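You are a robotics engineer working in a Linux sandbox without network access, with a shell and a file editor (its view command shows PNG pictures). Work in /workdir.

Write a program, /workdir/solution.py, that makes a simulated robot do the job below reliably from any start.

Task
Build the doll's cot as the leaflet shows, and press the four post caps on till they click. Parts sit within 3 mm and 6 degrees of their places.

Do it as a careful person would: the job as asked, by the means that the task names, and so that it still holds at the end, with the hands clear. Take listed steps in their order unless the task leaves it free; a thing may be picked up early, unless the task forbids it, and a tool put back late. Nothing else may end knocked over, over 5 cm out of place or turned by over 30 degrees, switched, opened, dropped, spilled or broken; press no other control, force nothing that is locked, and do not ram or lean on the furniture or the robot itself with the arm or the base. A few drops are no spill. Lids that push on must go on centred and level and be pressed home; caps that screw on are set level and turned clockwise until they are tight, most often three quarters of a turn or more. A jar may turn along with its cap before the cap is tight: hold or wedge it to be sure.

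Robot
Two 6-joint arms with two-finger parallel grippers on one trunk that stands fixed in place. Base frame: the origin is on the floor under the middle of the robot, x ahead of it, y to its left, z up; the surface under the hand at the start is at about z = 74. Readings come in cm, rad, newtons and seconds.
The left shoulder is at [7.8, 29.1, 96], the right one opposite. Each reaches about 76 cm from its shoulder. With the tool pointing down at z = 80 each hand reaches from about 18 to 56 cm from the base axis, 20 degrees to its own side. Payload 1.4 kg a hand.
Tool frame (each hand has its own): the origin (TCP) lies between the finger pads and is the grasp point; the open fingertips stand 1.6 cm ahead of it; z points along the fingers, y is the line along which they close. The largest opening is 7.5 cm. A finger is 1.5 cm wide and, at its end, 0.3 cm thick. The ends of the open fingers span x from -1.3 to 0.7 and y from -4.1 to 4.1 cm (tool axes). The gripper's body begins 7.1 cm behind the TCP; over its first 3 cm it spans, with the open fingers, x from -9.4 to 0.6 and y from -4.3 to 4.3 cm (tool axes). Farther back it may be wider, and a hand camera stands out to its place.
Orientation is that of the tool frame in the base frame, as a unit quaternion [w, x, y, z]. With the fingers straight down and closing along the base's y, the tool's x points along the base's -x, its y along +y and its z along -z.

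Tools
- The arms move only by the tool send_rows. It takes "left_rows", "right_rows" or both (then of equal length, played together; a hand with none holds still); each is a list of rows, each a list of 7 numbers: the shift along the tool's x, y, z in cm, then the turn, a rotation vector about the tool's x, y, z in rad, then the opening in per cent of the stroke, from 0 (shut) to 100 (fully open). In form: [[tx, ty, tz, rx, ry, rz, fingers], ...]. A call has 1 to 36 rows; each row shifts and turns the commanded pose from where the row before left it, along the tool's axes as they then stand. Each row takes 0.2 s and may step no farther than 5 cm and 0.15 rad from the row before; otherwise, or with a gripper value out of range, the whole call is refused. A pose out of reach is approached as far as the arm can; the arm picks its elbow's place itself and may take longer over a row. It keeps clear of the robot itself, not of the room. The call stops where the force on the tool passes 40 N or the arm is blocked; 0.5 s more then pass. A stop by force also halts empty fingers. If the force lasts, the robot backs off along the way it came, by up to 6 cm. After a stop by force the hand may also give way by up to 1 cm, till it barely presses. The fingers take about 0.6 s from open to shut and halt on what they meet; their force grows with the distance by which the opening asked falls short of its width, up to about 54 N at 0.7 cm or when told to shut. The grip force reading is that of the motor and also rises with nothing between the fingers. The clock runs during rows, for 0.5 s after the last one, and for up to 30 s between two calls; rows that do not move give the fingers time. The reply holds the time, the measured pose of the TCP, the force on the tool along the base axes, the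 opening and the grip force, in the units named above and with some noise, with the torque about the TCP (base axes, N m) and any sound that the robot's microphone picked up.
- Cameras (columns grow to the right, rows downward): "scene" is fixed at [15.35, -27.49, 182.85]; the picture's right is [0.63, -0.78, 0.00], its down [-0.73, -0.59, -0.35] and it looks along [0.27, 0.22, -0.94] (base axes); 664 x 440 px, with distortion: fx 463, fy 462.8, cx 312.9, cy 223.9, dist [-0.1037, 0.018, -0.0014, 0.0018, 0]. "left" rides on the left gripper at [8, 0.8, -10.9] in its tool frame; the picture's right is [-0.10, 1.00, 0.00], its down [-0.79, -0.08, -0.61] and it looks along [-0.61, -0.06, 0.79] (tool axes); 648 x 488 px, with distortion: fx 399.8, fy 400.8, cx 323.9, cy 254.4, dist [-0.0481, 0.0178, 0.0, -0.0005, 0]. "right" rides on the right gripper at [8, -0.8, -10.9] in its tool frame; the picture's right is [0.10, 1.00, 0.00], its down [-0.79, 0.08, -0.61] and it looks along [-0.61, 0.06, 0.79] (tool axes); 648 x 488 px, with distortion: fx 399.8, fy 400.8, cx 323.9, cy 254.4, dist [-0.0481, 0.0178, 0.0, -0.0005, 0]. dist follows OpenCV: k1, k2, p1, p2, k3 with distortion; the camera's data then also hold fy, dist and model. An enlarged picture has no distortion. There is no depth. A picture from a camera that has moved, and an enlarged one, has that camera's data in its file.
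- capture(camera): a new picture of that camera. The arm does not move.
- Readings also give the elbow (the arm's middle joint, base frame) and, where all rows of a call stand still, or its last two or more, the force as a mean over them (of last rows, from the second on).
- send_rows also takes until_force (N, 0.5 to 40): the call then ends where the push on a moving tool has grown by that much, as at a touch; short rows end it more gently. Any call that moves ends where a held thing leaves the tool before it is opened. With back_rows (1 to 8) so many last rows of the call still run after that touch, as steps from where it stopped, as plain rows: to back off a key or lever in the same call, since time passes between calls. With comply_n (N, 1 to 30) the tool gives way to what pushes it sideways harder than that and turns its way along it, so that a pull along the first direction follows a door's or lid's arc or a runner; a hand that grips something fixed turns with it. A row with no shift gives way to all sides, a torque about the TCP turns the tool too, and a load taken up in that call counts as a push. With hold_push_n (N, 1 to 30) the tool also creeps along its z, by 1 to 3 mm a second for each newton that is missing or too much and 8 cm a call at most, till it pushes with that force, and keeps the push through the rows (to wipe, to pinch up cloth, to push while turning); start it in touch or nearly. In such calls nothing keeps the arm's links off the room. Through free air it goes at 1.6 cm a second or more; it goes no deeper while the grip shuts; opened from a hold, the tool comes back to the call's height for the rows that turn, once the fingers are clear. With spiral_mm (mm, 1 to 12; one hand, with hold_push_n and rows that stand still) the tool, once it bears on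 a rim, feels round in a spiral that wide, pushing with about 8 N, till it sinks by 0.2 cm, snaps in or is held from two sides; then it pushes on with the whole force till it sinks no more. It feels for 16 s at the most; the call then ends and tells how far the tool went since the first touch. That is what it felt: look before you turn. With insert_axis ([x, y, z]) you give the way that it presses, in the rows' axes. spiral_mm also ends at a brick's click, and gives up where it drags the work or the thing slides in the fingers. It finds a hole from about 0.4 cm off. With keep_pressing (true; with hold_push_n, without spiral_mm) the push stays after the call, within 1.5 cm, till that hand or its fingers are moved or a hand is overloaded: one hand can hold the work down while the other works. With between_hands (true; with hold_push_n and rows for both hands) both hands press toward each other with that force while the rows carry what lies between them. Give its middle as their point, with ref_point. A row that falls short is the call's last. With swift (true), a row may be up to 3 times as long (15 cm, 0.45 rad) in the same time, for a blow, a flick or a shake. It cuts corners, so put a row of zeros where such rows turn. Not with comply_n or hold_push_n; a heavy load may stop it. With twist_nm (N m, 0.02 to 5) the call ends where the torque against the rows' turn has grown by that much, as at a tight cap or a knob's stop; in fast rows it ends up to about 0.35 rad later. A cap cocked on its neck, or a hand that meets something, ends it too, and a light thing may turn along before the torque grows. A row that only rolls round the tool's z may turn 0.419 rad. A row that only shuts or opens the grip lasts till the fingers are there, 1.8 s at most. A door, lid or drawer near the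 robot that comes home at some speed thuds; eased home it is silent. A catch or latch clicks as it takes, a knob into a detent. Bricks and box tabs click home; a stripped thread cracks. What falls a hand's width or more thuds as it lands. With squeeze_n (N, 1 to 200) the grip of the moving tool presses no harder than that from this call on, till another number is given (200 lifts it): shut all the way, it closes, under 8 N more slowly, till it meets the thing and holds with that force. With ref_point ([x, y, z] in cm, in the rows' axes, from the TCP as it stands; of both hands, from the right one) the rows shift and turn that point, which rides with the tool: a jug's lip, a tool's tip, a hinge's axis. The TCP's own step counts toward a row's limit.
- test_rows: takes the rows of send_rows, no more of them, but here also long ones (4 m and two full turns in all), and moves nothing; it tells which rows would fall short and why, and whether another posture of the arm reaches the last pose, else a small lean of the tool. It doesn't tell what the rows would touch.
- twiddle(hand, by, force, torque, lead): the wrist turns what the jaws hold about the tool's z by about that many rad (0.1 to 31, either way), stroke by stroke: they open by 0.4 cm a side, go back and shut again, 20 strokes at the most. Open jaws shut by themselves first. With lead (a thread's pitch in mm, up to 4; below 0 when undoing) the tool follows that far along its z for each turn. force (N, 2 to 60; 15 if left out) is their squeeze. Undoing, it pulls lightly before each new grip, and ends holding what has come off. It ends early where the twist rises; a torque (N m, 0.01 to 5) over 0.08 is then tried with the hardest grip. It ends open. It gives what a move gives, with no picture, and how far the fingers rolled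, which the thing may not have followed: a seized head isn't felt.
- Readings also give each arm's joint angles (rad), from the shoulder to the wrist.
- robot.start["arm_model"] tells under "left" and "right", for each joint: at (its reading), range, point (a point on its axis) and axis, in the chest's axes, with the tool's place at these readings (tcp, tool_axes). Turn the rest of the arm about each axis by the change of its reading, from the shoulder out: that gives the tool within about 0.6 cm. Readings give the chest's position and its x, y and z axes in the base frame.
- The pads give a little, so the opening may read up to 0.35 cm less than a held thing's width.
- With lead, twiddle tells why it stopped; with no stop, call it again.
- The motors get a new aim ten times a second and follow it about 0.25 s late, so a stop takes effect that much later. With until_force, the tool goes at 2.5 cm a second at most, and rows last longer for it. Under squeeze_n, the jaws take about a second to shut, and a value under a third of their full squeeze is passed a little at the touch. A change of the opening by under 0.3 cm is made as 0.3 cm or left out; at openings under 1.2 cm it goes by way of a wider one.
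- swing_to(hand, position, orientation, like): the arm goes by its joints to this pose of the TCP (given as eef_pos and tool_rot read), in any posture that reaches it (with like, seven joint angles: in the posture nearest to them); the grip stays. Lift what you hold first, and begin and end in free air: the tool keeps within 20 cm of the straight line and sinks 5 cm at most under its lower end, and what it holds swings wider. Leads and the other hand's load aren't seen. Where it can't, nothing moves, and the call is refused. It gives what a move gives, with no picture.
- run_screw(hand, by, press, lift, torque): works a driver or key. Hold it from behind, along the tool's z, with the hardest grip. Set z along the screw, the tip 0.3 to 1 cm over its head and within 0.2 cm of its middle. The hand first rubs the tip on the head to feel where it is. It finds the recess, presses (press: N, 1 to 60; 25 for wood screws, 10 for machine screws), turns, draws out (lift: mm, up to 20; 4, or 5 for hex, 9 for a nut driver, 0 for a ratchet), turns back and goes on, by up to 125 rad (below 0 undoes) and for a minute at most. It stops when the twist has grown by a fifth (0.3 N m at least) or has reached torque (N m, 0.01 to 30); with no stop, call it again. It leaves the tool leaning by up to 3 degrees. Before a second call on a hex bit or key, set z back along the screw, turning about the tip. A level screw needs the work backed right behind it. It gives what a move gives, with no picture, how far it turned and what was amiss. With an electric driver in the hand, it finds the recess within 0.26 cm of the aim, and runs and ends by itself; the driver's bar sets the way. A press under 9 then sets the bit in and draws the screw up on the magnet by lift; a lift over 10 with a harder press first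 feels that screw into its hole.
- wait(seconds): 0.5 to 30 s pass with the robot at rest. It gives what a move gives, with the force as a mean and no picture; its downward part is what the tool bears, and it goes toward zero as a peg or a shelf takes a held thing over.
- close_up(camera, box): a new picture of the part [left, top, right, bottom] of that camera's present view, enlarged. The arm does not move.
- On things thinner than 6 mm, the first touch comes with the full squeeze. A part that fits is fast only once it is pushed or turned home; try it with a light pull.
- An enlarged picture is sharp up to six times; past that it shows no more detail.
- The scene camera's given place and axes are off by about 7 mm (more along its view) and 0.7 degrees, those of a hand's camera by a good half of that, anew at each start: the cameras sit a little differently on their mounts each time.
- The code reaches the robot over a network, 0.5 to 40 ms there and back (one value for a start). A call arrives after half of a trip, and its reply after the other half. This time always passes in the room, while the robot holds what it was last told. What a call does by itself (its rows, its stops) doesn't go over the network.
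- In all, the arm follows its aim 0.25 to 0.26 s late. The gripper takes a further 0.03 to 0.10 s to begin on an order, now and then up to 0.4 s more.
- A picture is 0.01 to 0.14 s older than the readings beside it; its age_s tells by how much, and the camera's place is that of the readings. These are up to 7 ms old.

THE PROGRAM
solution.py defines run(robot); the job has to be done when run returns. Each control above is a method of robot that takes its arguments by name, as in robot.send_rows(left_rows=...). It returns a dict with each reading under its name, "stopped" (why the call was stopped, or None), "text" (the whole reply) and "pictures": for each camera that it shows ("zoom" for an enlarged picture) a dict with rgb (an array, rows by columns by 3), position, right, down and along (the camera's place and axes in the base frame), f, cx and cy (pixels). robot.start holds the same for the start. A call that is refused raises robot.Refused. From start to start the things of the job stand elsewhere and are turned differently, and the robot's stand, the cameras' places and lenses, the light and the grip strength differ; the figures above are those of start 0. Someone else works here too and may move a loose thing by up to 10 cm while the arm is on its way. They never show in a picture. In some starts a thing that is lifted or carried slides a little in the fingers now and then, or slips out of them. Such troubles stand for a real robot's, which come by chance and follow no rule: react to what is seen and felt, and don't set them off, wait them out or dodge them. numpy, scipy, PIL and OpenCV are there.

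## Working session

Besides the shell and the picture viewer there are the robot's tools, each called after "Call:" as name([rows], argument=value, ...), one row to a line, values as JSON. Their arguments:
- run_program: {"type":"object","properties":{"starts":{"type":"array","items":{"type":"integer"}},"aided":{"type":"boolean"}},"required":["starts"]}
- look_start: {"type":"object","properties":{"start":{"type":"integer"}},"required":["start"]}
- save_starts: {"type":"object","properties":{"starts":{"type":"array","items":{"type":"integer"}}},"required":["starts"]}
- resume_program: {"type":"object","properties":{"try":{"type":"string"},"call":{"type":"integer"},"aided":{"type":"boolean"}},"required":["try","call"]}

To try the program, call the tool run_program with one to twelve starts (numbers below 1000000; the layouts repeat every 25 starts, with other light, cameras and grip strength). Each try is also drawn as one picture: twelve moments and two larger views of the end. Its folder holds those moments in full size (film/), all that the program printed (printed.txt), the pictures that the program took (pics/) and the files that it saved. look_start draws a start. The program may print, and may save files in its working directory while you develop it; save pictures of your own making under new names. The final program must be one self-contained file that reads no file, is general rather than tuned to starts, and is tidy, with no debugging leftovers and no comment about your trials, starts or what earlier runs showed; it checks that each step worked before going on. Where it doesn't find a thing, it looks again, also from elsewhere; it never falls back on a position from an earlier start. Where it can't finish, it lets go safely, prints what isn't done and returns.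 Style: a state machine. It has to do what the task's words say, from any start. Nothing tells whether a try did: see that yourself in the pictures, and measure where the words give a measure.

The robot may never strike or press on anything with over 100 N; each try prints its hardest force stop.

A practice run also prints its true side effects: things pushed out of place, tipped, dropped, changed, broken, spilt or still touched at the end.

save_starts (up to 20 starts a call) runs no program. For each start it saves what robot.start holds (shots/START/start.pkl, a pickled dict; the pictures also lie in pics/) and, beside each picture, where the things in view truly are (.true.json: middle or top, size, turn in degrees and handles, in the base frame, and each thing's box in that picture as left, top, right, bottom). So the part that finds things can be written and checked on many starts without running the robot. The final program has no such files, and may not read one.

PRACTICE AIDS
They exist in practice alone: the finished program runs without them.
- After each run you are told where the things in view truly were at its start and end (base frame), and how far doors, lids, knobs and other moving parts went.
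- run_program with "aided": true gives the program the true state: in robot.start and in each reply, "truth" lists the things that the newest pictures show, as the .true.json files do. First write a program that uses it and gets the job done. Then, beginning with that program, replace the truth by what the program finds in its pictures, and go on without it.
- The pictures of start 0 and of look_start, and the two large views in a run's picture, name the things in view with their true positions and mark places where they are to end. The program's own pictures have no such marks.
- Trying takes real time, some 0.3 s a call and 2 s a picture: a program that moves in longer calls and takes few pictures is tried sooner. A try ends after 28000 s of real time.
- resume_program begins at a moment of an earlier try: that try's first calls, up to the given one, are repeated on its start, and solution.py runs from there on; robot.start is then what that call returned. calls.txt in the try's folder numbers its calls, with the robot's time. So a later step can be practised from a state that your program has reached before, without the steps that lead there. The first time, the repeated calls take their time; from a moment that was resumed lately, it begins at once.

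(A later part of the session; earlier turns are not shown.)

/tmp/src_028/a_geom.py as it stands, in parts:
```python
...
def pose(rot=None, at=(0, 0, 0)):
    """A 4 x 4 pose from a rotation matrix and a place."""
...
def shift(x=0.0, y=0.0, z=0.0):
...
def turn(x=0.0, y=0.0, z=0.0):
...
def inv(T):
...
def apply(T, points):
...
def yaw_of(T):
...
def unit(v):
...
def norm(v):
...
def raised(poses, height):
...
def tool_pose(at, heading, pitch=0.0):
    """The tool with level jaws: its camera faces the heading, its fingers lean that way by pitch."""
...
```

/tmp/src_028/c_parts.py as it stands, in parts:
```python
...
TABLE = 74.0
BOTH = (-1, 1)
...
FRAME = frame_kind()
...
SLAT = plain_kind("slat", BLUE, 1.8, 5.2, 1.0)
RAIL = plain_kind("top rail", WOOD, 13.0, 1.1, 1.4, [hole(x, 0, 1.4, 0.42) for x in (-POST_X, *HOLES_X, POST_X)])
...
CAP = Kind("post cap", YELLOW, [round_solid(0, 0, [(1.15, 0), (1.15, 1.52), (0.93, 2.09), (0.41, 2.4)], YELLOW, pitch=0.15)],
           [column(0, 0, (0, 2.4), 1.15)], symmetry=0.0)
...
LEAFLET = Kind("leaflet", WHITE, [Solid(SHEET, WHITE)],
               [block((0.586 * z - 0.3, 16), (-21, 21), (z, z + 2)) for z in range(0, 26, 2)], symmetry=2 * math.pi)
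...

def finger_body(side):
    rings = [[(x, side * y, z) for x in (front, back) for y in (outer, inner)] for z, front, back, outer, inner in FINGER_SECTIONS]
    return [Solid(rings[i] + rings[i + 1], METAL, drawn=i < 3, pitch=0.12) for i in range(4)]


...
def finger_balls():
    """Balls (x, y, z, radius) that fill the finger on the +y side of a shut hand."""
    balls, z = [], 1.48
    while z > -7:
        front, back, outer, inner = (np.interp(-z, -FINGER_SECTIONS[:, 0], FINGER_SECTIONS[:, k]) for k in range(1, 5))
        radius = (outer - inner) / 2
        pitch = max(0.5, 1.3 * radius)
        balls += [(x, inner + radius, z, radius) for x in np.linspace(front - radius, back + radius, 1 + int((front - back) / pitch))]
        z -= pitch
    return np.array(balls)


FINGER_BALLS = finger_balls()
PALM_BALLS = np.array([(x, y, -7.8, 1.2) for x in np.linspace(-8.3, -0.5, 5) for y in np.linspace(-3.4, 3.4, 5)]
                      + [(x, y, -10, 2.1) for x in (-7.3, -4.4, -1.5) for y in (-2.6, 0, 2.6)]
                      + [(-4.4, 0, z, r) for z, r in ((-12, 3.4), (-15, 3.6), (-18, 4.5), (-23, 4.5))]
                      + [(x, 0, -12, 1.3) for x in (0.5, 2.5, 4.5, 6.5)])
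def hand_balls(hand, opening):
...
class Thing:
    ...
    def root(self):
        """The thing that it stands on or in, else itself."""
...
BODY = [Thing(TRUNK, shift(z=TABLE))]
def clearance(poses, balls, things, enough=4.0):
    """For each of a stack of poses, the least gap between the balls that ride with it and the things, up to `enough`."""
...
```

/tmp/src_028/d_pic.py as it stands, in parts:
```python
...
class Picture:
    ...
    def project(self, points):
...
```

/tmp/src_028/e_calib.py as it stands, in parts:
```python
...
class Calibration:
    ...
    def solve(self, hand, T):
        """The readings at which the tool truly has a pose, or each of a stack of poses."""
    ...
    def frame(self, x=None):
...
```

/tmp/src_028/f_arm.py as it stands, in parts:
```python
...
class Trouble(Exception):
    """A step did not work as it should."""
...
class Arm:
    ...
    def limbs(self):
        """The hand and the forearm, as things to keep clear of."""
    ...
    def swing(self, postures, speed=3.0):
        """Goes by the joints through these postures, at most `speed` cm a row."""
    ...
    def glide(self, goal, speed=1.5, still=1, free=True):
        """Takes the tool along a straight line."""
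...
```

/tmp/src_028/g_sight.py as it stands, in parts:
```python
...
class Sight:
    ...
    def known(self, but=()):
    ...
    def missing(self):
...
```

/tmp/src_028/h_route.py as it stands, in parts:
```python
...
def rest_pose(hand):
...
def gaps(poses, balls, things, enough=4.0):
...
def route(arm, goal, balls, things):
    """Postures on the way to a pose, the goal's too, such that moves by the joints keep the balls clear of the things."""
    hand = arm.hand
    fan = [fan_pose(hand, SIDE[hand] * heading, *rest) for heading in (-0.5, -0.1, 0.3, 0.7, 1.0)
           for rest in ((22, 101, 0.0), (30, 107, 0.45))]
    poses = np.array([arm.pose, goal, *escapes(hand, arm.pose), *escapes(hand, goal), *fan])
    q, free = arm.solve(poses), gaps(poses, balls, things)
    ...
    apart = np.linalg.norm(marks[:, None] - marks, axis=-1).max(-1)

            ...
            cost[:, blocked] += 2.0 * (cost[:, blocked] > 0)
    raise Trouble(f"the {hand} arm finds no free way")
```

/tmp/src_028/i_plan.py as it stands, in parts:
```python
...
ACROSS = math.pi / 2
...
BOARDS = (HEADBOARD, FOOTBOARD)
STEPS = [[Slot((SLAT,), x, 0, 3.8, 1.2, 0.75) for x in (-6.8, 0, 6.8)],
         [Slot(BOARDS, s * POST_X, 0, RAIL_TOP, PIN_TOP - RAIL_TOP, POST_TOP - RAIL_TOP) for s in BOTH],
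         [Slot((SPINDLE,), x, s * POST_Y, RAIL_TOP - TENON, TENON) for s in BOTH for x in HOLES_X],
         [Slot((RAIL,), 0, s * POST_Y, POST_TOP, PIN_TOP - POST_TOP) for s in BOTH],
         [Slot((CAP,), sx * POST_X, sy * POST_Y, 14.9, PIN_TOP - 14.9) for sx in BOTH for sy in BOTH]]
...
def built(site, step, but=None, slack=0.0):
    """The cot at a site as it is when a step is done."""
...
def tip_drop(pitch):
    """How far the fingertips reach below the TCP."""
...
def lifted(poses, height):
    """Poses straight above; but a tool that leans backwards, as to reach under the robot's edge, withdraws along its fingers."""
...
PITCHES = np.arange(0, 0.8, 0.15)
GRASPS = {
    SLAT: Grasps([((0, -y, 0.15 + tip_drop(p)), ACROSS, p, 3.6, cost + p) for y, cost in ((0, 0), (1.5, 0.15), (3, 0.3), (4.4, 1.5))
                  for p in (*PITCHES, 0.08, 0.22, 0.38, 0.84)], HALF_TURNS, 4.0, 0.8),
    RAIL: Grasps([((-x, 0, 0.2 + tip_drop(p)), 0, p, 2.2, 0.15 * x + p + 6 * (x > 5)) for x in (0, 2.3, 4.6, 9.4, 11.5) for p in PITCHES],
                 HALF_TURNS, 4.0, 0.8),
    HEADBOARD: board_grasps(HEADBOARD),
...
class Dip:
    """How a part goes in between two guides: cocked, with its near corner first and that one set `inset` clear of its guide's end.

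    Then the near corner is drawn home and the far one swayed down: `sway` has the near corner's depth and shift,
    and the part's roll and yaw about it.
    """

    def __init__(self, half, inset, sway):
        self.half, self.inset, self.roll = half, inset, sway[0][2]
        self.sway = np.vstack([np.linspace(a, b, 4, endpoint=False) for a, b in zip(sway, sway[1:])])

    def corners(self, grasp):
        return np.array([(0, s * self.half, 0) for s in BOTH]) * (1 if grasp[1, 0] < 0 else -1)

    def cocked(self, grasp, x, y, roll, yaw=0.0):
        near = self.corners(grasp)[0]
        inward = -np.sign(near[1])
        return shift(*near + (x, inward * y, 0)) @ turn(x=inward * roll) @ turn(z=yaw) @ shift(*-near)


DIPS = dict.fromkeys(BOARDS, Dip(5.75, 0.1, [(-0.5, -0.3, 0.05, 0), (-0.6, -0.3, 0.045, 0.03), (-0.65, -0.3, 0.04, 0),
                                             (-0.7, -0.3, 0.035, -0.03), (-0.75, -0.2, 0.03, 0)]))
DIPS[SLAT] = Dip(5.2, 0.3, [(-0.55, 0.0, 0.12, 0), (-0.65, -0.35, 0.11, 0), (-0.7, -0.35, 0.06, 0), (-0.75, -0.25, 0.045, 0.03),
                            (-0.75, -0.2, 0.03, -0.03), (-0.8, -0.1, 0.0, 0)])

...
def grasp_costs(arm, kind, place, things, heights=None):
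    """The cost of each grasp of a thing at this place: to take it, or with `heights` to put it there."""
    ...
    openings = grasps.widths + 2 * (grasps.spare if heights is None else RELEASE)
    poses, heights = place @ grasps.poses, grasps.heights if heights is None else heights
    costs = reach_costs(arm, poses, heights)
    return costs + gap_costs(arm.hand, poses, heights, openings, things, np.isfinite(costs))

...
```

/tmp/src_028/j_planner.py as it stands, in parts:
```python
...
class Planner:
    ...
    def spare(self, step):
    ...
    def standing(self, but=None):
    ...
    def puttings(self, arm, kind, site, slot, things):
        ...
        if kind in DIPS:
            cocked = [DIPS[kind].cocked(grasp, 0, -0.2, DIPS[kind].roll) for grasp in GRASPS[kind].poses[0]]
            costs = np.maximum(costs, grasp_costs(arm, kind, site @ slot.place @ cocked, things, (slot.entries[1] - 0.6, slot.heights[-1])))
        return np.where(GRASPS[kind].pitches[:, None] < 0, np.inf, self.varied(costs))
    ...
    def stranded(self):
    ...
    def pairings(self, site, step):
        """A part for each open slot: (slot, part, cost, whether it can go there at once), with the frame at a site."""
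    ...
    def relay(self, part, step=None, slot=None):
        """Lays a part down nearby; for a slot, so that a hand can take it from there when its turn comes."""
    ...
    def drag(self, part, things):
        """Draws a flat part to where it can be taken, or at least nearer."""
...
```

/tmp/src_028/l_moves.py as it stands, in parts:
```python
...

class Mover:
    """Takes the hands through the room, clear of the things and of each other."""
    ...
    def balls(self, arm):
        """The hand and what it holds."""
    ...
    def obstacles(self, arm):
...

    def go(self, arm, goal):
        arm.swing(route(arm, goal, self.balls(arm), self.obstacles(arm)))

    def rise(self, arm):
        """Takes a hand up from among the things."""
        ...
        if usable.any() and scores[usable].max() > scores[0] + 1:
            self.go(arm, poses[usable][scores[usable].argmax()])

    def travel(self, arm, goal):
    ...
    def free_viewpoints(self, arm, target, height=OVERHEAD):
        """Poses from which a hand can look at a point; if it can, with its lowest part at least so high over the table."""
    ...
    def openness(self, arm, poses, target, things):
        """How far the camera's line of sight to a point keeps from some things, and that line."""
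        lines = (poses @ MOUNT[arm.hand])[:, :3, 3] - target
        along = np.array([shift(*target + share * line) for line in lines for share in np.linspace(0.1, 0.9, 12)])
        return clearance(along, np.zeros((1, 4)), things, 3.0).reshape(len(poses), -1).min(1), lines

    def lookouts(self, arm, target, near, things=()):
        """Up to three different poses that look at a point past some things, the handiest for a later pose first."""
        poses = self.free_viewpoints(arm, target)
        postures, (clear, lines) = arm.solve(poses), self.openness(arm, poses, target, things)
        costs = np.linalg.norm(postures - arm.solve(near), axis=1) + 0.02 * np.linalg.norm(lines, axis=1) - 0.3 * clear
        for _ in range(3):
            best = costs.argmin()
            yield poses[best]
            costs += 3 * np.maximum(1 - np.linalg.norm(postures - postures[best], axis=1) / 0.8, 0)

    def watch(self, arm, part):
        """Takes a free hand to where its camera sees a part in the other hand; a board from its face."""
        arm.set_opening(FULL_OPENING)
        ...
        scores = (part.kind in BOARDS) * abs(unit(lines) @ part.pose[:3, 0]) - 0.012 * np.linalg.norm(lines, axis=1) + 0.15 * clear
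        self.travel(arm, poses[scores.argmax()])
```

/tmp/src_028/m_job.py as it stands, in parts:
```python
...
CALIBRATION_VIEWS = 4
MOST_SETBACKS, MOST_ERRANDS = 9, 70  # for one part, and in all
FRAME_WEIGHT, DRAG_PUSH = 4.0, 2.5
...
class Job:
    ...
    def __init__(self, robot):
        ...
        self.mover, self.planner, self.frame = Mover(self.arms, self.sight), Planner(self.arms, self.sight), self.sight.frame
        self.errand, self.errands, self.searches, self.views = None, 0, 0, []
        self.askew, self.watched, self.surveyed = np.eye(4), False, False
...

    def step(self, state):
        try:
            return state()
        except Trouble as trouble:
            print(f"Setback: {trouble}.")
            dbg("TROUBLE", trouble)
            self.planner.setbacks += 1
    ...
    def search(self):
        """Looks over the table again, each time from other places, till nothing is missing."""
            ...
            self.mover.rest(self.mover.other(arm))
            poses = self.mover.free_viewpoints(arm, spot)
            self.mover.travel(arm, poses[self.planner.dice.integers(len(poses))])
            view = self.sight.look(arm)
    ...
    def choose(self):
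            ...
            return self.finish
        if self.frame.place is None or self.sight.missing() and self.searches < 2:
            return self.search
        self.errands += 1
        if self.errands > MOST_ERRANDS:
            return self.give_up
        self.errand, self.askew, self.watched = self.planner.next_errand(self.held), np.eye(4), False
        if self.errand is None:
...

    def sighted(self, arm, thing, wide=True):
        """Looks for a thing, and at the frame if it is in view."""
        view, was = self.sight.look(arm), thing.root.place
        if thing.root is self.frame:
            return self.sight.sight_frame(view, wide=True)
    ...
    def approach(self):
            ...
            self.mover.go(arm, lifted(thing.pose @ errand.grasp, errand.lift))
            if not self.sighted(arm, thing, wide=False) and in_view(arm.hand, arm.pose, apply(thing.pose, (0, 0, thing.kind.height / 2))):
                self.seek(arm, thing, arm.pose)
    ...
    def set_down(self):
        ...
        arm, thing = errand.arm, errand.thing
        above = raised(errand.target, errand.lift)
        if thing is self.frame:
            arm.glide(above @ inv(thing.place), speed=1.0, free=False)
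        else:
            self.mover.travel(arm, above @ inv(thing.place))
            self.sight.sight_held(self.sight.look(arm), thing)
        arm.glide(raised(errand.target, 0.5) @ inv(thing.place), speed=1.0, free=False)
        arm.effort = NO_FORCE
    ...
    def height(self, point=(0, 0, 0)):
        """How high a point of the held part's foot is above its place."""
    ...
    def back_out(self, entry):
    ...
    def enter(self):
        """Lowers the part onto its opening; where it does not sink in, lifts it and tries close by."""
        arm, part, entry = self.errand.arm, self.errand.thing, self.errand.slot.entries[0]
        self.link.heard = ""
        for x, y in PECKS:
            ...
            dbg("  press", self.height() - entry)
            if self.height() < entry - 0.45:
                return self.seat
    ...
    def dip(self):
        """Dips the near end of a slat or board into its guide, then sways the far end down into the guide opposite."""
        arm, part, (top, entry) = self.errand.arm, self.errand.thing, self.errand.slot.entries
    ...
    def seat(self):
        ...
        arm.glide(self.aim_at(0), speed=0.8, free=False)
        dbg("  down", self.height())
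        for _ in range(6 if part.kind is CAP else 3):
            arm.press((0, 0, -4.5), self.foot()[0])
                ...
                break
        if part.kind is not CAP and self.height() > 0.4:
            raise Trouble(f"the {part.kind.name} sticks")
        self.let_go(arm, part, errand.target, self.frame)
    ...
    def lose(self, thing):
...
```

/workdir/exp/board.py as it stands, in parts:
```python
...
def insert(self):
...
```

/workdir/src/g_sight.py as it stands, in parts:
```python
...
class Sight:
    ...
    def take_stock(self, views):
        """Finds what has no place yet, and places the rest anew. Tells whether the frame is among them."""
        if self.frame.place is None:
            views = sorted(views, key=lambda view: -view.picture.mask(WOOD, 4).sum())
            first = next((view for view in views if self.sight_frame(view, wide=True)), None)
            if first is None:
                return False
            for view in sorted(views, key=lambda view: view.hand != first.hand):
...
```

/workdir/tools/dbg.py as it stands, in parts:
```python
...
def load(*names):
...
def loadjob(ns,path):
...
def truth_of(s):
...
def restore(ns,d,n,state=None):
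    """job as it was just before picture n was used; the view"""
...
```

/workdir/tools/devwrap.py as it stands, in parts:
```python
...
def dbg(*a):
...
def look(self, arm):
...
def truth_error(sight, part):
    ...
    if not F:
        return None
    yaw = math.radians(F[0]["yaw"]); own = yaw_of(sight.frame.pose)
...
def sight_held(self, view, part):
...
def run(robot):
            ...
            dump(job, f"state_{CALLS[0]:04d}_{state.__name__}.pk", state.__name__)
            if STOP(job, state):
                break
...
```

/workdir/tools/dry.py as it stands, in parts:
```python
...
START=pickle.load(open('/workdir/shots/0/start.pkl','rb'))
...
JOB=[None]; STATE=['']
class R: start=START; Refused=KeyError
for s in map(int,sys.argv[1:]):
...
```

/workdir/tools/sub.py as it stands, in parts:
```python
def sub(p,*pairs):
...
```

View /workdir/view/hand.png

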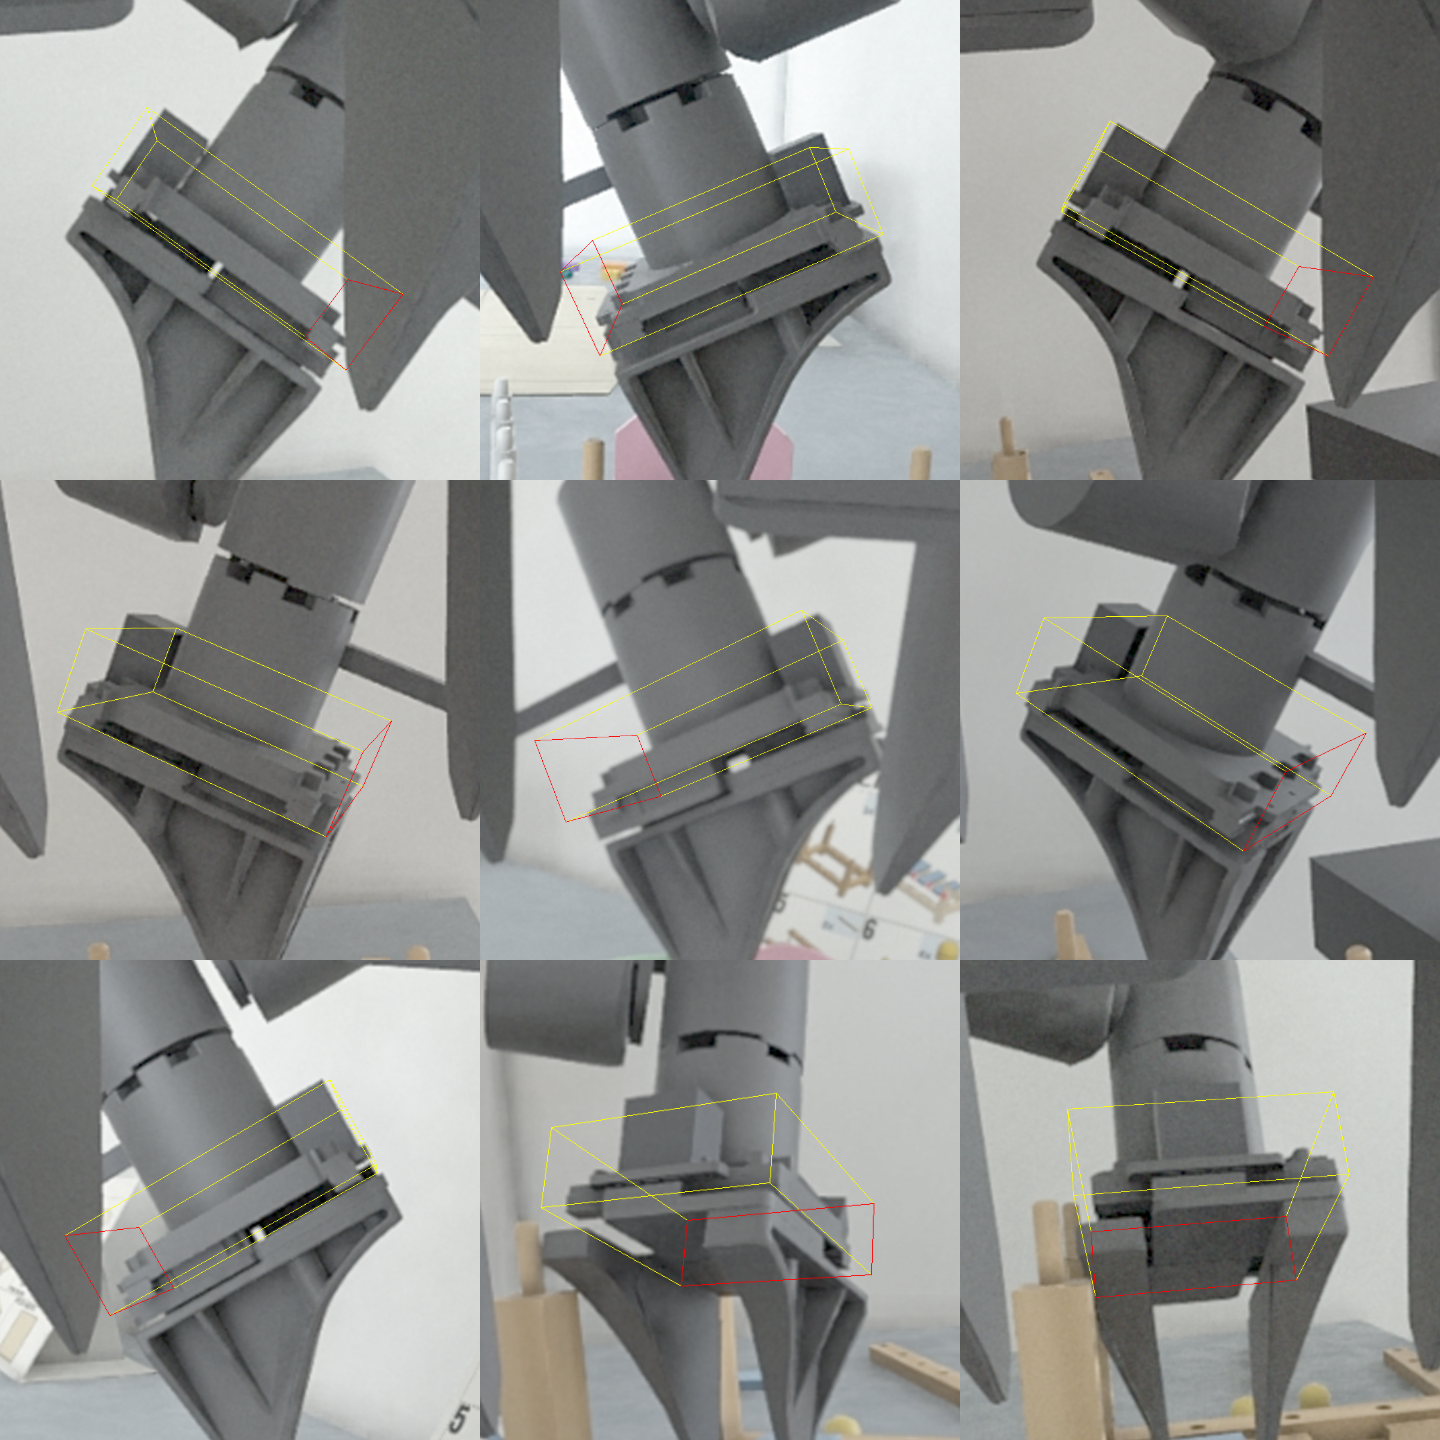

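```bash
cd /workdir && python3 - <<'E'
import sys,re; sys.path.insert(0,'tools')
from sub import sub
sub('src/c_parts.py',
'''        z -= pitch
    return np.array(balls)''','''        z -= pitch
    return np.array(balls + [(x, 1.45, z, 1.0) for x, z in HEEL])''',
'''def finger_body(side):''','''HEEL = ((-5.6, -4.7), (-6.5, -5.3), (-7.4, -5.8), (-8.3, -6.2))  # where the back of a finger juts out beyond those sections


def finger_body(side):''',
'''[(x, y, -7.8, 1.2) for x in np.linspace(-8.3, -0.5, 5) for y in np.linspace(-3.4, 3.4, 5)]
                      + [(x, y, -10, 2.1) for x in (-7.3, -4.4, -1.5) for y in (-2.6, 0, 2.6)]
                      + [(-4.4, 0, z, r) for z, r in ((-12, 3.4),''',
'''[(x, y, -7.75, 0.85) for x in np.linspace(-8.6, -0.2, 8) for y in np.linspace(-3.55, 3.55, 6)]
                      + [(-7.9, y, -9.6, 1.6) for y in (-1, 1)]
                      + [(-4.4, 0, z, r) for z, r in ((-9.8, 3.2), (-12, 3.4),''')
sub('src/i_plan.py',
'''    """How a part goes in between two guides: cocked, with its near corner first and that one set `inset` clear of its guide's end.

    Then the near corner is drawn home and the far one swayed down: `sway` has the near corner's depth and shift,
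    and the part's roll and yaw about it.
    """

    def __init__(self, half, inset, sway):
        self.half, self.inset, self.roll = half, inset, sway[0][2]''',
'''    """How a part goes in between two guides: cocked, with one corner first and that one set `inset` clear of its guide's end.

    Then that corner is drawn home and the other one swayed down: `sway` has the first corner's depth and shift,
    and the part's roll and yaw about it. The corner nearer to the arm leads, or for a grasp in the middle the `far` one.
    """

    def __init__(self, half, inset, sway, far=False):
        self.half, self.inset, self.roll, self.far = half, inset, sway[0][2], far''',
'''        return np.array([(0, s * self.half, 0) for s in BOTH]) * (1 if grasp[1, 0] < 0 else -1)''',
'''        """The two corners, the leading one first."""
        return np.array([(0, s * self.half, 0) for s in BOTH]) * (1 if (grasp[1, 0] < 0) != (self.far and abs(grasp[1, 3]) < 0.8) else -1)''',
'''        near = self.corners(grasp)[0]
        inward = -np.sign(near[1])
        return shift(*near + (x, inward * y, 0)) @ turn(x=inward * roll) @ turn(z=yaw) @ shift(*-near)''',
'''        first = self.corners(grasp)[0]
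        inward = -np.sign(first[1])
        return shift(*first + (x, inward * y, 0)) @ turn(x=inward * roll) @ turn(z=yaw) @ shift(*-first)''',
'(-0.8, -0.1, 0.0, 0)])','(-0.8, -0.1, 0.0, 0)], far=True)\nCOCKED = {kind: np.array([[way.cocked(grasp, 0, 0, way.roll) for grasp in turns] for turns in GRASPS[kind].poses]) for kind, way in DIPS.items()}',
'(*PITCHES, 0.08, 0.22, 0.38, 0.84)','(*PITCHES, 0.5, 0.55, 0.84)')
sub('src/j_planner.py','''            cocked = [DIPS[kind].cocked(grasp, 0, -0.2, DIPS[kind].roll) for grasp in GRASPS[kind].poses[0]]
''','','@ cocked, things','@ COCKED[kind], things')
E
cat > /tmp/g.py <<'E'
import sys; sys.path.insert(0,'/workdir/tools')
from dbg import *
ns=load(); globals().update(ns)
G=GRASPS[SLAT]; way=DIPS[SLAT]
site=shift(50,0,TABLE)
slot=STEPS[0][0]
things=built(site,STEPS[0],slot)
for y in (0,1.5,3):
  for p in (.15,.3,.38,.45,.5,.55,.6,.65):
        g=tool_pose((0,-y,.15+tip_drop(p)),ACROSS,p)
        path=[raised(site@slot.place@way.cocked(g,0,max(sw[0],-.1),*sw[1:]),0.75+d)@g for d,*sw in way.sway]
        gap=clearance(path,hand_balls('right',3.6),things)
        lv=[clearance([raised(site@slot.place,h)@g for h in (0,1,2.7)],hand_balls('right',o),things).min().round(2) for o in (3.6,4.5)]
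        print(y,p,'dip',gap.min().round(2),gap.argmin(),'level',*lv)
E
python3 /tmp/g.py; grep -n "post cap" runs/028_start106/log.txt | head -3; awk -F'[][ ]' '$2>=430 && $2<=458' runs/028_start107/log.txt | cut -c1-170
```

```text
0 0.15 dip -0.29 12 level -0.25 -0.7
0 0.3 dip -0.25 12 level -0.25 -0.7
0 0.38 dip -0.25 1 level -0.02 -0.31
0 0.45 dip -0.07 1 level 0.48 0.31
0 0.5 dip 0.2 1 level 0.89 0.76
0 0.55 dip 0.54 1 level 0.64 0.64
0 0.6 dip 0.48 19 level 0.33 0.33
0 0.65 dip 0.18 19 level 0.04 0.04
1.5 0.15 dip -0.55 12 level -0.25 -0.7
1.5 0.3 dip -0.17 1 level 0.14 -0.09
1.5 0.38 dip -0.4 1 level 0.35 0.35
1.5 0.45 dip -0.41 12 level -0.09 -0.09
1.5 0.5 dip -0.4 12 level -0.33 -0.33
1.5 0.55 dip -0.4 16 level -0.4 -0.4
1.5 0.6 dip -0.41 16 level -0.4 -0.55
1.5 0.65 dip -0.42 16 level -0.4 -0.62
3 0.15 dip -0.38 1 level 0.27 0.06
3 0.3 dip -0.4 12 level -0.36 -0.36
3 0.38 dip -0.41 16 level -0.4 -0.61
3 0.45 dip -0.43 16 level -0.4 -0.62
3 0.5 dip -0.44 16 level -0.4 -0.62
3 0.55 dip -0.45 16 level -0.4 -0.62
3 0.6 dip -0.46 16 level -0.4 -0.62
3 0.65 dip -0.44 16 level -0.4 -0.62
39:[72 p23 26s] == approach right post cap [16. -8.] to [22. -2. 74.] pitch 0.60 at [ 0.4 -0.1  2. ] cost 9.2
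41:[75 p24 26s]   loose post cap 24 None
43:[77 p25 26s]   loose post cap 25 None
[430 p99 43s] frame in 99 right 229 0.78 0.72 0.73 x=0.3 [36.968 -3.623  0.01 ]
[430 p99 43s] placed 76 0.89 [ 0.007 -0.001  0.077 -0.    -0.02   0.   ] (array([ 0.  ,  0.11, -0.  ]), 0) 0.88 other 68 68 [ 0.04  -0.022  0.076  0.001 -0.03   0.003]
[430 p99 43s] == go_on
[430 p99 43s] == choose
[430 p99 43s] == approach left footboard [51. 11.] to [-11.9  -0.    5. ] pitch 0.55 at [0.  0.  7.1] cost 1.2
[435 p100 43s] frame in 100 left 379 0.94 0.93 0.85 x=2.1 [36.984 -3.596  0.013]
[435 p100 43s]   loose board rack 100 n=249 0.99 0.97 0.95 x=0.3
[437 p101 43s] frame in 101 left 121 0.74 0.69 0.25 x=1.1 [37.004 -3.587  0.013]
[437 p101 43s]   loose board rack 101 n=152 0.93 0.90 0.73 x=0.3
[437 p101 43s] change [ 0.036  0.018  0.107 -0.001  0.002 -0.007]
[437 p101 43s] == grip
[440 p101 43s] descent [ 0.042 -0.082  0.087  0.016 -0.007 -0.017]
[443 p101 43s] grasp miss [ 0.092  0.074  0.016  0.028 -0.031  0.024]
[445 p101 43s] opening 0.53 0.6
[446 p101 43s] == carry left footboard [51. 11.] to [-11.9  -0.    5. ] pitch 0.55 at [0.  0.  7.1] cost 1.2
[449 p102 44s] frame in 102 left 690 0.93 0.92 0.86 x=2.2 [36.963 -3.582  0.014]
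[451 p102 45s] TROUBLE the right arm finds no free way
[451 p102 45s] == recover
[453 p102 45s] == choose
[453 p102 45s] == carry left footboard [25. -3.] to [-11.9  -0.    5. ] pitch 0.55 at [0.  0.  7.1] cost 3.5
[455 p103 45s] frame in 103 left 695 0.94 0.93 0.88 x=2.9 [36.986 -3.575  0.014]
[457 p103 46s] TROUBLE the right arm finds no free way
[457 p103 46s] == recover
```

```bash
cd /workdir && cat > /tmp/h.py <<'E'
import sys; sys.path.insert(0,'/workdir/tools')
from dbg import *
ns=load(); globals().update(ns)
d='runs/028_start106'; ims=[]
for n in (24,25,26,29,31):
    job,v=restore(ns,d,n)
    if n==24: print([(t.kind.name[-4:],t.pose[:2,3].round(1)) for t in job.sight.known() if t.kind is CAP]); print([(t['centre']) for t in truth_of(6) if 'cap' in t['name']]); P=[t for t in job.sight.known() if t.kind is CAP and t.pose[0,3]<18][0].pose
    im=v.picture.rgb[:,:,::-1].astype(np.uint8).copy(); p=v.picture.project(apply(inv(v.camera),P[:3,3]+[0,0,1.2])).astype(int); cv2.circle(im,tuple(p),30,(0,0,255),1); ims.append(im)
ims.append(cv2.resize(cv2.imread(d+'/pics/000_scene.png'),(648,488)))
cv2.imwrite('view/a.png',np.vstack([np.hstack(ims[:3]),np.hstack(ims[3:])])[::1])
im=cv2.imread('view/a.png'); cv2.imwrite('view/a.png',cv2.resize(im,None,fx=.75,fy=.75,interpolation=cv2.INTER_AREA))
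E
python3 /tmp/h.py
```

```text
[(' cap', array([24.4, -8.8])), (' cap', array([ 23.4, -20.1])), (' cap', array([ 17.3, -49.7])), (' cap', array([16.5, -7.7]))]
[]
```

View /workdir/view/a.png

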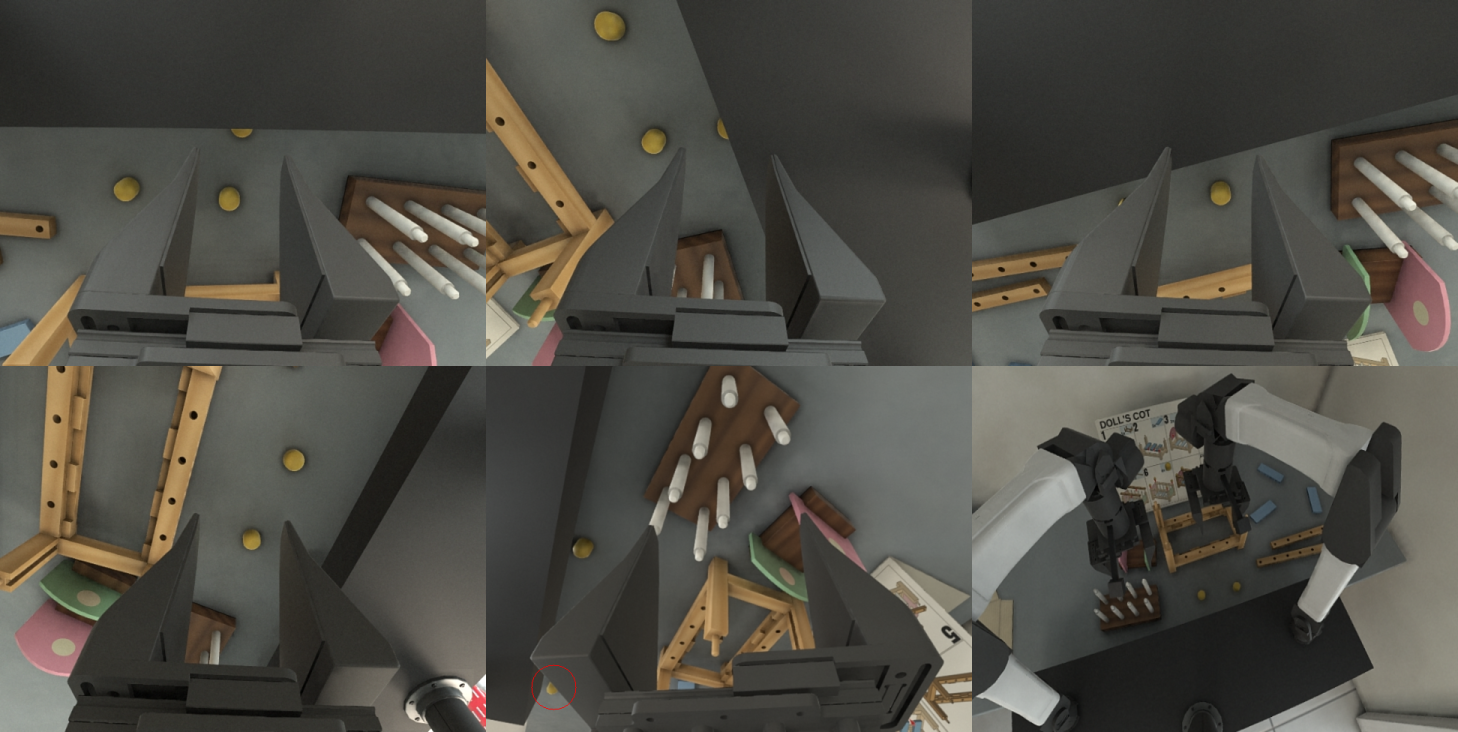

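```bash
cd /workdir && cat > /tmp/h.py <<'E'
import sys; sys.path.insert(0,'/workdir/tools')
from dbg import *
ns=load(); globals().update(ns)
job=loadjob(ns,'runs/028_start106/state_0072_approach.pk')[0]
e=job.errand; M=job.mover
for arm in job.arms.values():
    t=apply(e.thing.pose,(0,0,1.2)); poses=M.free_viewpoints(arm,t); c,l=M.openness(arm,poses,t,BODY); print(arm.hand,len(poses),np.sort(c)[-8:].round(1))
job=loadjob(ns,'runs/028_start107/state_0451_recover.pk')[0]
M=job.mover; arm=job.arms['right']; part=job.errand.thing
print(arm.pose[:3,3], rest_pose('right')[:3,3], part.pose[:3,3], job.arms['left'].pose[:3,3])
print('free now',gaps(arm.pose,M.balls(arm),M.obstacles(arm)))
poses = M.free_viewpoints(arm, part.pose[:3, 3], 3.0)
clear, lines = M.openness(arm, poses, part.pose[:3, 3], part.parent.limbs())
scores = (part.kind in BOARDS) * abs(unit(lines) @ part.pose[:3, 0]) - 0.012 * np.linalg.norm(lines, axis=1) + 0.15 * clear
for k in np.argsort(-scores)[:10]:
    try: r=len(route(arm,poses[k],M.balls(arm),M.obstacles(arm)))
    except Trouble: r=None
    print(scores[k].round(2),poses[k][:3,3].round(),lines[k].round(),gaps(poses[k],M.balls(arm),M.obstacles(arm)).round(1),r)
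job=loadjob(ns,'runs/028_start114/state_0345_choose.pk')[0]; P=job.planner
print([(t.kind.name,t.pose[:2,3].round(1),round(yaw_of(t.pose),2)) for t in P.standing() if t.kind in(SLAT,FRAME,LEAFLET,RAIL)], P.stranded())
s=P.spare(STEPS[0])[0]
for a in job.arms.values(): print(grasp_costs(a,SLAT,s.pose,P.standing(s)).min(1).round(1))
print(P.drag(s,P.standing(s)), P.relay(s), P.pairings(job.frame.pose,STEPS[0]))
E
python3 /tmp/h.py; grep "== approach" runs/028_start114/log.txt
```

```text
left 13 [0.2 0.3 0.4 0.8 1.1 1.3 1.7 1.8]
right 21 [0.4 0.4 0.5 0.9 1.  1.1 1.4 1.6]
[ 27.671 -40.645 100.262] [ 27.611 -40.439 100.   ] [24.954 -3.663 91.647] [24.961 -3.425 98.797]
free now [4.]
0.87 [ 12.  -8. 106.] [-26. -10.  16.] [2.9] None
0.75 [ 14. -12. 106.] [-22. -17.  16.] [3.6] 3
0.74 [ 13. -13. 103.] [-21. -18.  16.] [2.6] 3
0.61 [ 20. -19. 105.] [-17. -21.  17.] [2.7] 1
0.56 [ 17. -15. 106.] [-15. -23.  16.] [3.1] 2
0.47 [ 13. -20. 110.] [-19. -28.  20.] [4.] 1
0.47 [ 13. -21. 106.] [-18. -29.  19.] [4.] 1
0.46 [ 37. -17. 102.] [ 13. -26.  12.] [4.] 1
0.4 [ 24. -20. 105.] [-10. -25.  17.] [3.6] 1
0.39 [ 20. -27. 105.] [-15. -32.  15.] [3.9] 1
[('frame', array([39.8,  3.8]), 1.54), ('leaflet', array([88.2, -9.9]), -0.08), ('top rail', array([ 40.7, -34.7]), 1.57), ('top rail', array([ 48.3, -55.3]), 3.06), ('slat', array([40.1, 10.6]), -1.6), ('slat', array([ 64.4, -36.4]), 1.59), ('slat', array([39.6, -3. ]), 1.54)] [<Thing object at 0x7f670412e430>]
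[inf inf inf inf inf inf inf inf inf inf inf inf inf inf inf inf inf inf inf inf inf inf inf inf inf inf inf inf inf inf inf inf inf inf inf inf]
[inf inf inf inf inf inf inf inf inf inf inf inf inf inf inf inf inf inf inf inf inf inf inf inf inf inf inf inf inf inf inf inf inf inf inf inf]
None None [(<Slot object at 0x7f67040e4a50>, <Thing object at 0x7f670412e430>, np.float64(8.850709114655483), np.False_)]
[50 p19 38s] == approach left post cap [43. 11.] to [46. 28. 74.] pitch 0.30 at [-0.2  0.1  2. ] cost 1.7
[73 p23 39s] == approach right frame [53. -6.] to [39.5  4.  74. ] pitch 0.65 at [ 6.8 -5.9  4.2] cost 5.2
[97 p26 40s] == approach right slat [ 46. -27.] to [6.8 0.  3.8] pitch 0.38 at [0.  0.  1.8] cost 8.2
[299 p86 55s] == approach right slat [ 65. -37.] to [0.  0.  3.8] pitch 0.75 at [0.  0.  1.7] cost 2.1
[304 p88 56s] == approach right slat [ 53. -44.] to [-6.8  0.   3.8] pitch 0.38 at [0.  0.  1.8] cost 5.8
```

```bash
cd /workdir && python3 - <<'E'
import glob,re,collections
import numpy as np
D=collections.defaultdict(list)
for d in sorted(glob.glob('runs/02[6-8]_start*')):
    try: L=open(d+'/log.txt').read().split('\n')
    except: continue
    k=None
    for l in L:
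        m=re.search(r'== carry \w+ (.*?) \[',l)
        if m: k=m[1]
        m=re.search(r'  press (-?[\d.]+)',l)
        if m: p=float(m[1]); 
        if m and k in('top rail','spindle','post cap') : D[k+' press'].append(p)
        m=re.search(r'  down (-?[\d.]+)',l)
        if m: D[k+' down'].append(float(m[1]))
for k,v in sorted(D.items()):
    v=np.sort(v); print(k,len(v), v[-7:].round(2) if 'down' in k else v[(v>-1.0)&(v<-.3)].round(2))
E
sed -n 1,25p src/a_geom.py; grep -n "def raised" -A4 src/a_geom.py; grep -n "def moved" -A6 src/a_geom.py; grep -n "lookouts\|\.travel(" src/m_job.py
```

```text
footboard down 16 [0.02 0.02 0.06 0.13 0.14 0.3  0.38]
headboard down 17 [0.03 0.05 0.05 0.09 0.1  0.15 0.19]
post cap down 41 [0.18 0.19 0.19 0.21 0.23 0.24 0.67]
post cap press 98 [-0.96 -0.95 -0.93 -0.91 -0.89 -0.88 -0.7  -0.57 -0.52 -0.32 -0.32 -0.31
 -0.31 -0.3  -0.3 ]
slat down 55 [0.31 0.34 0.35 0.36 0.4  0.43 0.44]
spindle down 96 [0.18 0.2  0.2  0.2  0.21 0.22 0.23]
spindle press 130 [-0.99 -0.98 -0.56 -0.36 -0.35 -0.33 -0.33 -0.31 -0.3 ]
top rail down 24 [0.1  0.11 0.13 0.13 0.16 0.23 1.77]
top rail press 26 [-0.45]
import copy
import functools
import itertools
import math

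import cv2
import numpy as np
from scipy import linalg, ndimage, optimize
from scipy.sparse import csgraph
from scipy.spatial import ConvexHull
from scipy.spatial.transform import Rotation

# ---------------------------------------------------------------- poses


def pose(rot=None, at=(0, 0, 0)):
    """A 4 x 4 pose from a rotation matrix and a place."""
    T = np.eye(4)
    if rot is not None:
        T[:3, :3] = rot
    T[:3, 3] = at
    return T


def shift(x=0.0, y=0.0, z=0.0):
82:def raised(poses, height):
83-    return moved(poses, (0, 0, height))
84-
85-
86-def between(A, B, share):
75:def moved(poses, by):
76-    """A pose or a stack of poses, shifted along the room's axes."""
77-    poses = np.array(poses)
78-    poses[..., :3, 3] += by
79-    return poses
80-
81-
83:            self.mover.travel(arm, poses[self.planner.dice.integers(len(poses))])
128:            for lookout in self.mover.lookouts(arm, apply(was, (0, 0, min(thing.kind.height / 2, 6))), near, others):
129:                self.mover.travel(arm, lookout)
233:            self.mover.travel(arm, above @ inv(thing.place))
251:        self.mover.travel(giver, self.errand.target @ inv(board.place))
432:        self.mover.travel(arm, raised(goal, errand.lift))
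452:        for lookout in self.mover.lookouts(arm, apply(part.pose, (0, 0, part.kind.height / 2)), arm.pose):
453:            self.mover.travel(arm, lookout)
```

```bash
cd /workdir && awk -F'[][ ]' '$2>=1890 && $2<=1952' runs/028_start113/log.txt | grep -v "frame in" | cut -c1-200; grep -l "left the tool" runs/0*/log.txt; grep -h "LOST" runs/02*/log.txt
```

```text
[1901 p630 786s] == choose
[1901 p630 786s] == search
[1915 p636 804s] == choose
[1915 p636 819s] == approach right top rail [ 46. -29.] to [-0.  -6.4 13.5] pitch 0.45 at [0.  0.  1.8] cost 2.6
[1918 p637 819s]   loose top rail 637 n=301 1.00 1.00 1.00 x=0.2
[1920 p638 820s]   loose top rail 638 n=126 0.97 0.97 0.83 x=0.3
[1920 p638 820s] change [-0.013  0.206 -0.142  0.     0.003  0.001]
[1920 p638 820s] == grip
[1922 p638 820s] descent [ 0.107 -0.064 -0.056  0.022 -0.026 -0.015]
[1923 p638 820s] grasp miss [-0.058  0.028  0.003  0.014  0.008 -0.002]
[1925 p638 820s] opening 2.16 2.2
[1926 p638 820s] STOPPED stopped in row 6 (right hand): the held thing left the tool; the commanded pose is now the measured one
[1927 p638 820s] TROUBLE the right arm stopped in row 6 (right hand): the held thing left the tool; the commanded pose is now the measured one
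[1927 p638 820s] == recover
[1928 p638 820s] LOST top rail [ 46.346 -28.614  78.149]
[1930 p638 820s] == choose
[1930 p638 820s] == search
[1936 p640 828s] == choose
[1936 p640 829s] == approach right top rail [ 46. -29.] to [-0.  -6.4 13.5] pitch 0.75 at [0.  0.  1.7] cost 5.1
[1940 p641 829s]   loose top rail 641 n=301 0.98 0.98 0.91 x=0.3
[1942 p642 830s]   loose top rail 642 n=196 0.97 0.97 0.87 x=0.3
[1942 p642 830s] change [ 0.112 -0.143 -0.186 -0.     0.003 -0.   ]
[1942 p642 830s] == grip
[1945 p642 830s] descent [ 0.159 -0.119  0.036 -0.017 -0.013 -0.006]
[1947 p642 830s] grasp miss [ 0.021  0.003  0.04  -0.02  -0.018  0.006]
[1949 p642 830s] opening 2.16 2.2
[1950 p642 830s] == carry right top rail [ 46. -29.] to [-0.  -6.4 13.5] pitch 0.75 at [0.  0.  1.7] cost 5.1
runs/026_start18/log.txt
runs/027_start102/log.txt
runs/027_start103/log.txt
runs/027_start110/log.txt
runs/028_start113/log.txt
[118 p32 38s] LOST slat [ 63.723 -62.561  76.085]
[965 p212 87s] LOST top rail [ 68.703 -43.745  83.011]
[1273 p255 83s] LOST post cap [ 38.266 -40.284  86.836]
[1339 p278 106s] LOST post cap [ 33.307 -20.819  96.229]
[912 p183 71s] LOST post cap [43.903  7.838 92.035]
[1686 p534 576s] LOST top rail [ 39.347 -27.934  96.069]
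[1928 p638 820s] LOST top rail [ 46.346 -28.614  78.149]
```

```bash
cd /workdir && python3 - <<'E'
import sys,re; sys.path.insert(0,'tools')
from sub import sub
sub('src/h_route.py','''    """Postures on the way to a pose, the goal's too, such that moves by the joints keep the balls clear of the things."""''',
'''    """Postures on the way to a pose, the goal's too, such that moves by the joints keep the balls clear of the things; or None."""''',
'''    raise Trouble(f"the {hand} arm finds no free way")''','    return None')
sub('src/l_moves.py',
'''    def go(self, arm, goal):
        arm.swing(route(arm, goal, self.balls(arm), self.obstacles(arm)))
''','''    def go(self, arm, *goals):
        """Takes a hand to the first of some poses to which there is a way, and tells which."""
        for k, goal in enumerate(goals):
            way = route(arm, goal, self.balls(arm), self.obstacles(arm))
            if way is not None:
                arm.swing(way)
                return k
        raise Trouble(f"the {arm.hand} arm finds no free way")

    def visit(self, arm, poses, costs):
        """Takes a hand to about the cheapest of some poses, and tells which."""
        best = np.argsort(costs)[:6]
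        self.rise(arm)
        return best[self.go(arm, *poses[best])]
''',
'''            self.go(arm, poses[usable][scores[usable].argmax()])''','''            with contextlib.suppress(NoWay):
                self.go(arm, poses[usable][scores[usable].argmax()])''',
'raise Trouble(f"the {arm.hand} arm finds no free way")','raise NoWay(f"the {arm.hand} arm finds no free way")',
'''class Mover:''','''class NoWay(Trouble):
    """There is no free way to a pose."""


class Mover:''',
('    def lookouts(','    def watch('),'''    def lookouts(self, arm, target, near, things=()):
        """Views of a point past some things from up to three different poses, the handiest for a later pose first."""
        poses = self.free_viewpoints(arm, target)
        postures, (clear, lines) = arm.solve(poses), self.openness(arm, poses, target, things)
        costs = np.linalg.norm(postures - arm.solve(near), axis=1) + 0.02 * np.linalg.norm(lines, axis=1) - 0.3 * clear
        costs += 6 * np.maximum(1.6 - self.openness(arm, poses, target, BODY)[0], 0)
        for _ in range(3):
            best = self.visit(arm, poses, costs)
            yield self.sight.look(arm)
            costs += 3 * np.maximum(1 - np.linalg.norm(postures - postures[best], axis=1) / 0.8, 0)

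''',
'''        self.travel(arm, poses[scores.argmax()])''','''        self.visit(arm, poses, -scores)''',
'np.linspace(0.1, 0.9, 12)','np.linspace(0.1, 0.95, 14) ** 1.3')
sub('src/a_geom.py','import copy\n','import contextlib\nimport copy\n')
sub('src/i_plan.py','''    poses, heights = place @ grasps.poses, grasps.heights if heights is None else heights
''','''    poses, heights = raised(place, max(TABLE - place[..., 2, 3].min(), 0)) @ grasps.poses, grasps.heights if heights is None else heights
''','(-0.7, -0.3, 0.035, -0.03), (-0.75, -0.2, 0.03, 0)]','(-0.7, -0.3, 0.035, -0.03), (-0.8, -0.2, 0.03, 0), (-0.9, -0.1, 0.015, 0)]')
sub('src/m_job.py',
'''MOST_SETBACKS, MOST_ERRANDS = 9, 70  # for one part, and in all''','''MOST_SETBACKS, MOST_SECONDS = 9, 3000  # for one part, and for the job''',
'self.errand, self.errands, self.searches, self.views = None, 0, 0, []','self.errand, self.searches, self.views = None, 0, []',
'''    def step(self, state):
        try:
            return state()
        except Trouble as trouble:''','''    def step(self, state):
        if state == self.choose and self.link.readings["t"] > MOST_SECONDS:
            return self.give_up
        try:
            return state()
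        except (Trouble, np.linalg.LinAlgError) as trouble:''',
'''            poses = self.mover.free_viewpoints(arm, spot)
            self.mover.travel(arm, poses[self.planner.dice.integers(len(poses))])''','''            poses = self.mover.free_viewpoints(arm, spot)
            self.mover.visit(arm, poses, self.planner.dice.random(len(poses)))''',
'''        if self.frame.place is None or self.sight.missing() and self.searches < 2:
            return self.search
        self.errands += 1
        if self.errands > MOST_ERRANDS:
            return self.give_up
''','''        if self.frame.place is None:
            return self.search if self.searches < 3 else self.give_up
        if self.sight.missing() and self.searches < 2:
            return self.search
''',
'''    def sighted(self, arm, thing, wide=True):
        """Looks for a thing, and at the frame if it is in view."""
        view, was = self.sight.look(arm), thing.root.place
''','''    def sighted(self, view, thing, wide=True):
        """Looks for a thing in a view, and at the frame if that is in it too."""
        was = thing.root.place
''',
'''            for lookout in self.mover.lookouts(arm, apply(was, (0, 0, min(thing.kind.height / 2, 6))), near, others):
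                self.mover.travel(arm, lookout)
                if self.sighted(arm, thing):
                    break
            else:
                self.lose(thing.root)''','''            if not any(self.sighted(view, thing) for view in self.mover.lookouts(arm, apply(was, (0, 0, min(thing.kind.height / 2, 6))), near, others)):
                self.lose(thing.root)''',
'self.sighted(arm, thing, wide=False)','self.sighted(self.sight.look(arm), thing, wide=False)',
'''        for lookout in self.mover.lookouts(arm, apply(part.pose, (0, 0, part.kind.height / 2)), arm.pose):
            self.mover.travel(arm, lookout)
            yield self.sight.look(arm)''','''        yield from self.mover.lookouts(arm, apply(part.pose, (0, 0, part.kind.height / 2)), arm.pose)''',
'''        above = raised(errand.target, errand.lift)
        if thing is self.frame:
            arm.glide(above @ inv(thing.place), speed=1.0, free=False)
        else:
            self.mover.travel(arm, above @ inv(thing.place))
            self.sight.sight_held(self.sight.look(arm), thing)
        arm.glide(raised(errand.target, 0.5) @ inv(thing.place), speed=1.0, free=False)''',
'''        above = lifted(errand.target @ inv(thing.place), errand.lift)
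        if thing is self.frame:
            arm.glide(above, speed=1.0, free=False)
        else:
            self.mover.travel(arm, above)
            self.sight.sight_held(self.sight.look(arm), thing)
        arm.glide(lifted(errand.target @ inv(thing.place), 0.5), speed=1.0, free=False)''',
'if self.height() < entry - 0.45:','if self.height() < entry - (0.8 if part.kind is RAIL else 0.45):',
'''        dbg("  down", self.height())
        for _ in range(6 if part.kind is CAP else 3):''','''        dbg("  down", self.height())
        for _ in range(0 if self.height() > 1.3 else 6 if part.kind is CAP else 3):''',
'''        if part.kind is not CAP and self.height() > 0.4:
            raise Trouble''','''        if self.height() > (1.3 if part.kind is CAP else 0.4):
            self.back_out(errand.slot.entries[-1])
            raise Trouble''',
'''Dips the near end of a slat or board into its guide, then sways the far end down into the guide opposite.''','''Dips one end of a slat or board into its guide, then sways the other end down into the guide opposite.''',
'''        arm, part, entry = self.errand.arm, self.errand.thing, self.errand.slot.entries[0]
        self.link.heard = ""''','''        arm, part, entry = self.errand.arm, self.errand.thing, self.errand.slot.entries[0]
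        self.link.heard = ""''')
s=open('tools/dry.py').read()
s=s.replace("class R: start=START","class R: start=dict(START,t=0)")
open('tools/dry.py','w').write(s)
E
cat >> tools/devwrap.py <<'E'
W0 = time.time()
E
sed -i 's/            if STOP(job, state):/            if STOP(job, state) or time.time() - W0 > 3300:/' tools/devwrap.py
python3 /tmp/h.py 2>&1 | tail -4 | cut -c1-250; python3 -c "
import pickle; print([k for k in pickle.load(open('/workdir/shots/0/start.pkl','rb'))])"
```

```text
  File "/tmp/h.py", line 16, in <module>
    try: r=len(route(arm,poses[k],M.balls(arm),M.obstacles(arm)))
           ~~~^^^^^^^^^^^^^^^^^^^^^^^^^^^^^^^^^^^^^^^^^^^^^^^^^^^
TypeError: object of type 'NoneType' has no len()
['stopped', 'text', 't', 'left_eef_pos', 'left_tool_rot', 'left_ft_force', 'left_moment', 'left_opening', 'left_finger_force', 'left_joint angles', 'left_elbow', 'right_eef_pos', 'right_tool_rot', 'right_ft_force', 'right_moment', 'right_opening', 'right_finger_force', 'right_joint angles', 'right_elbow', 'chest position', 'chest axes', 'pictures', 'arm_model']
```

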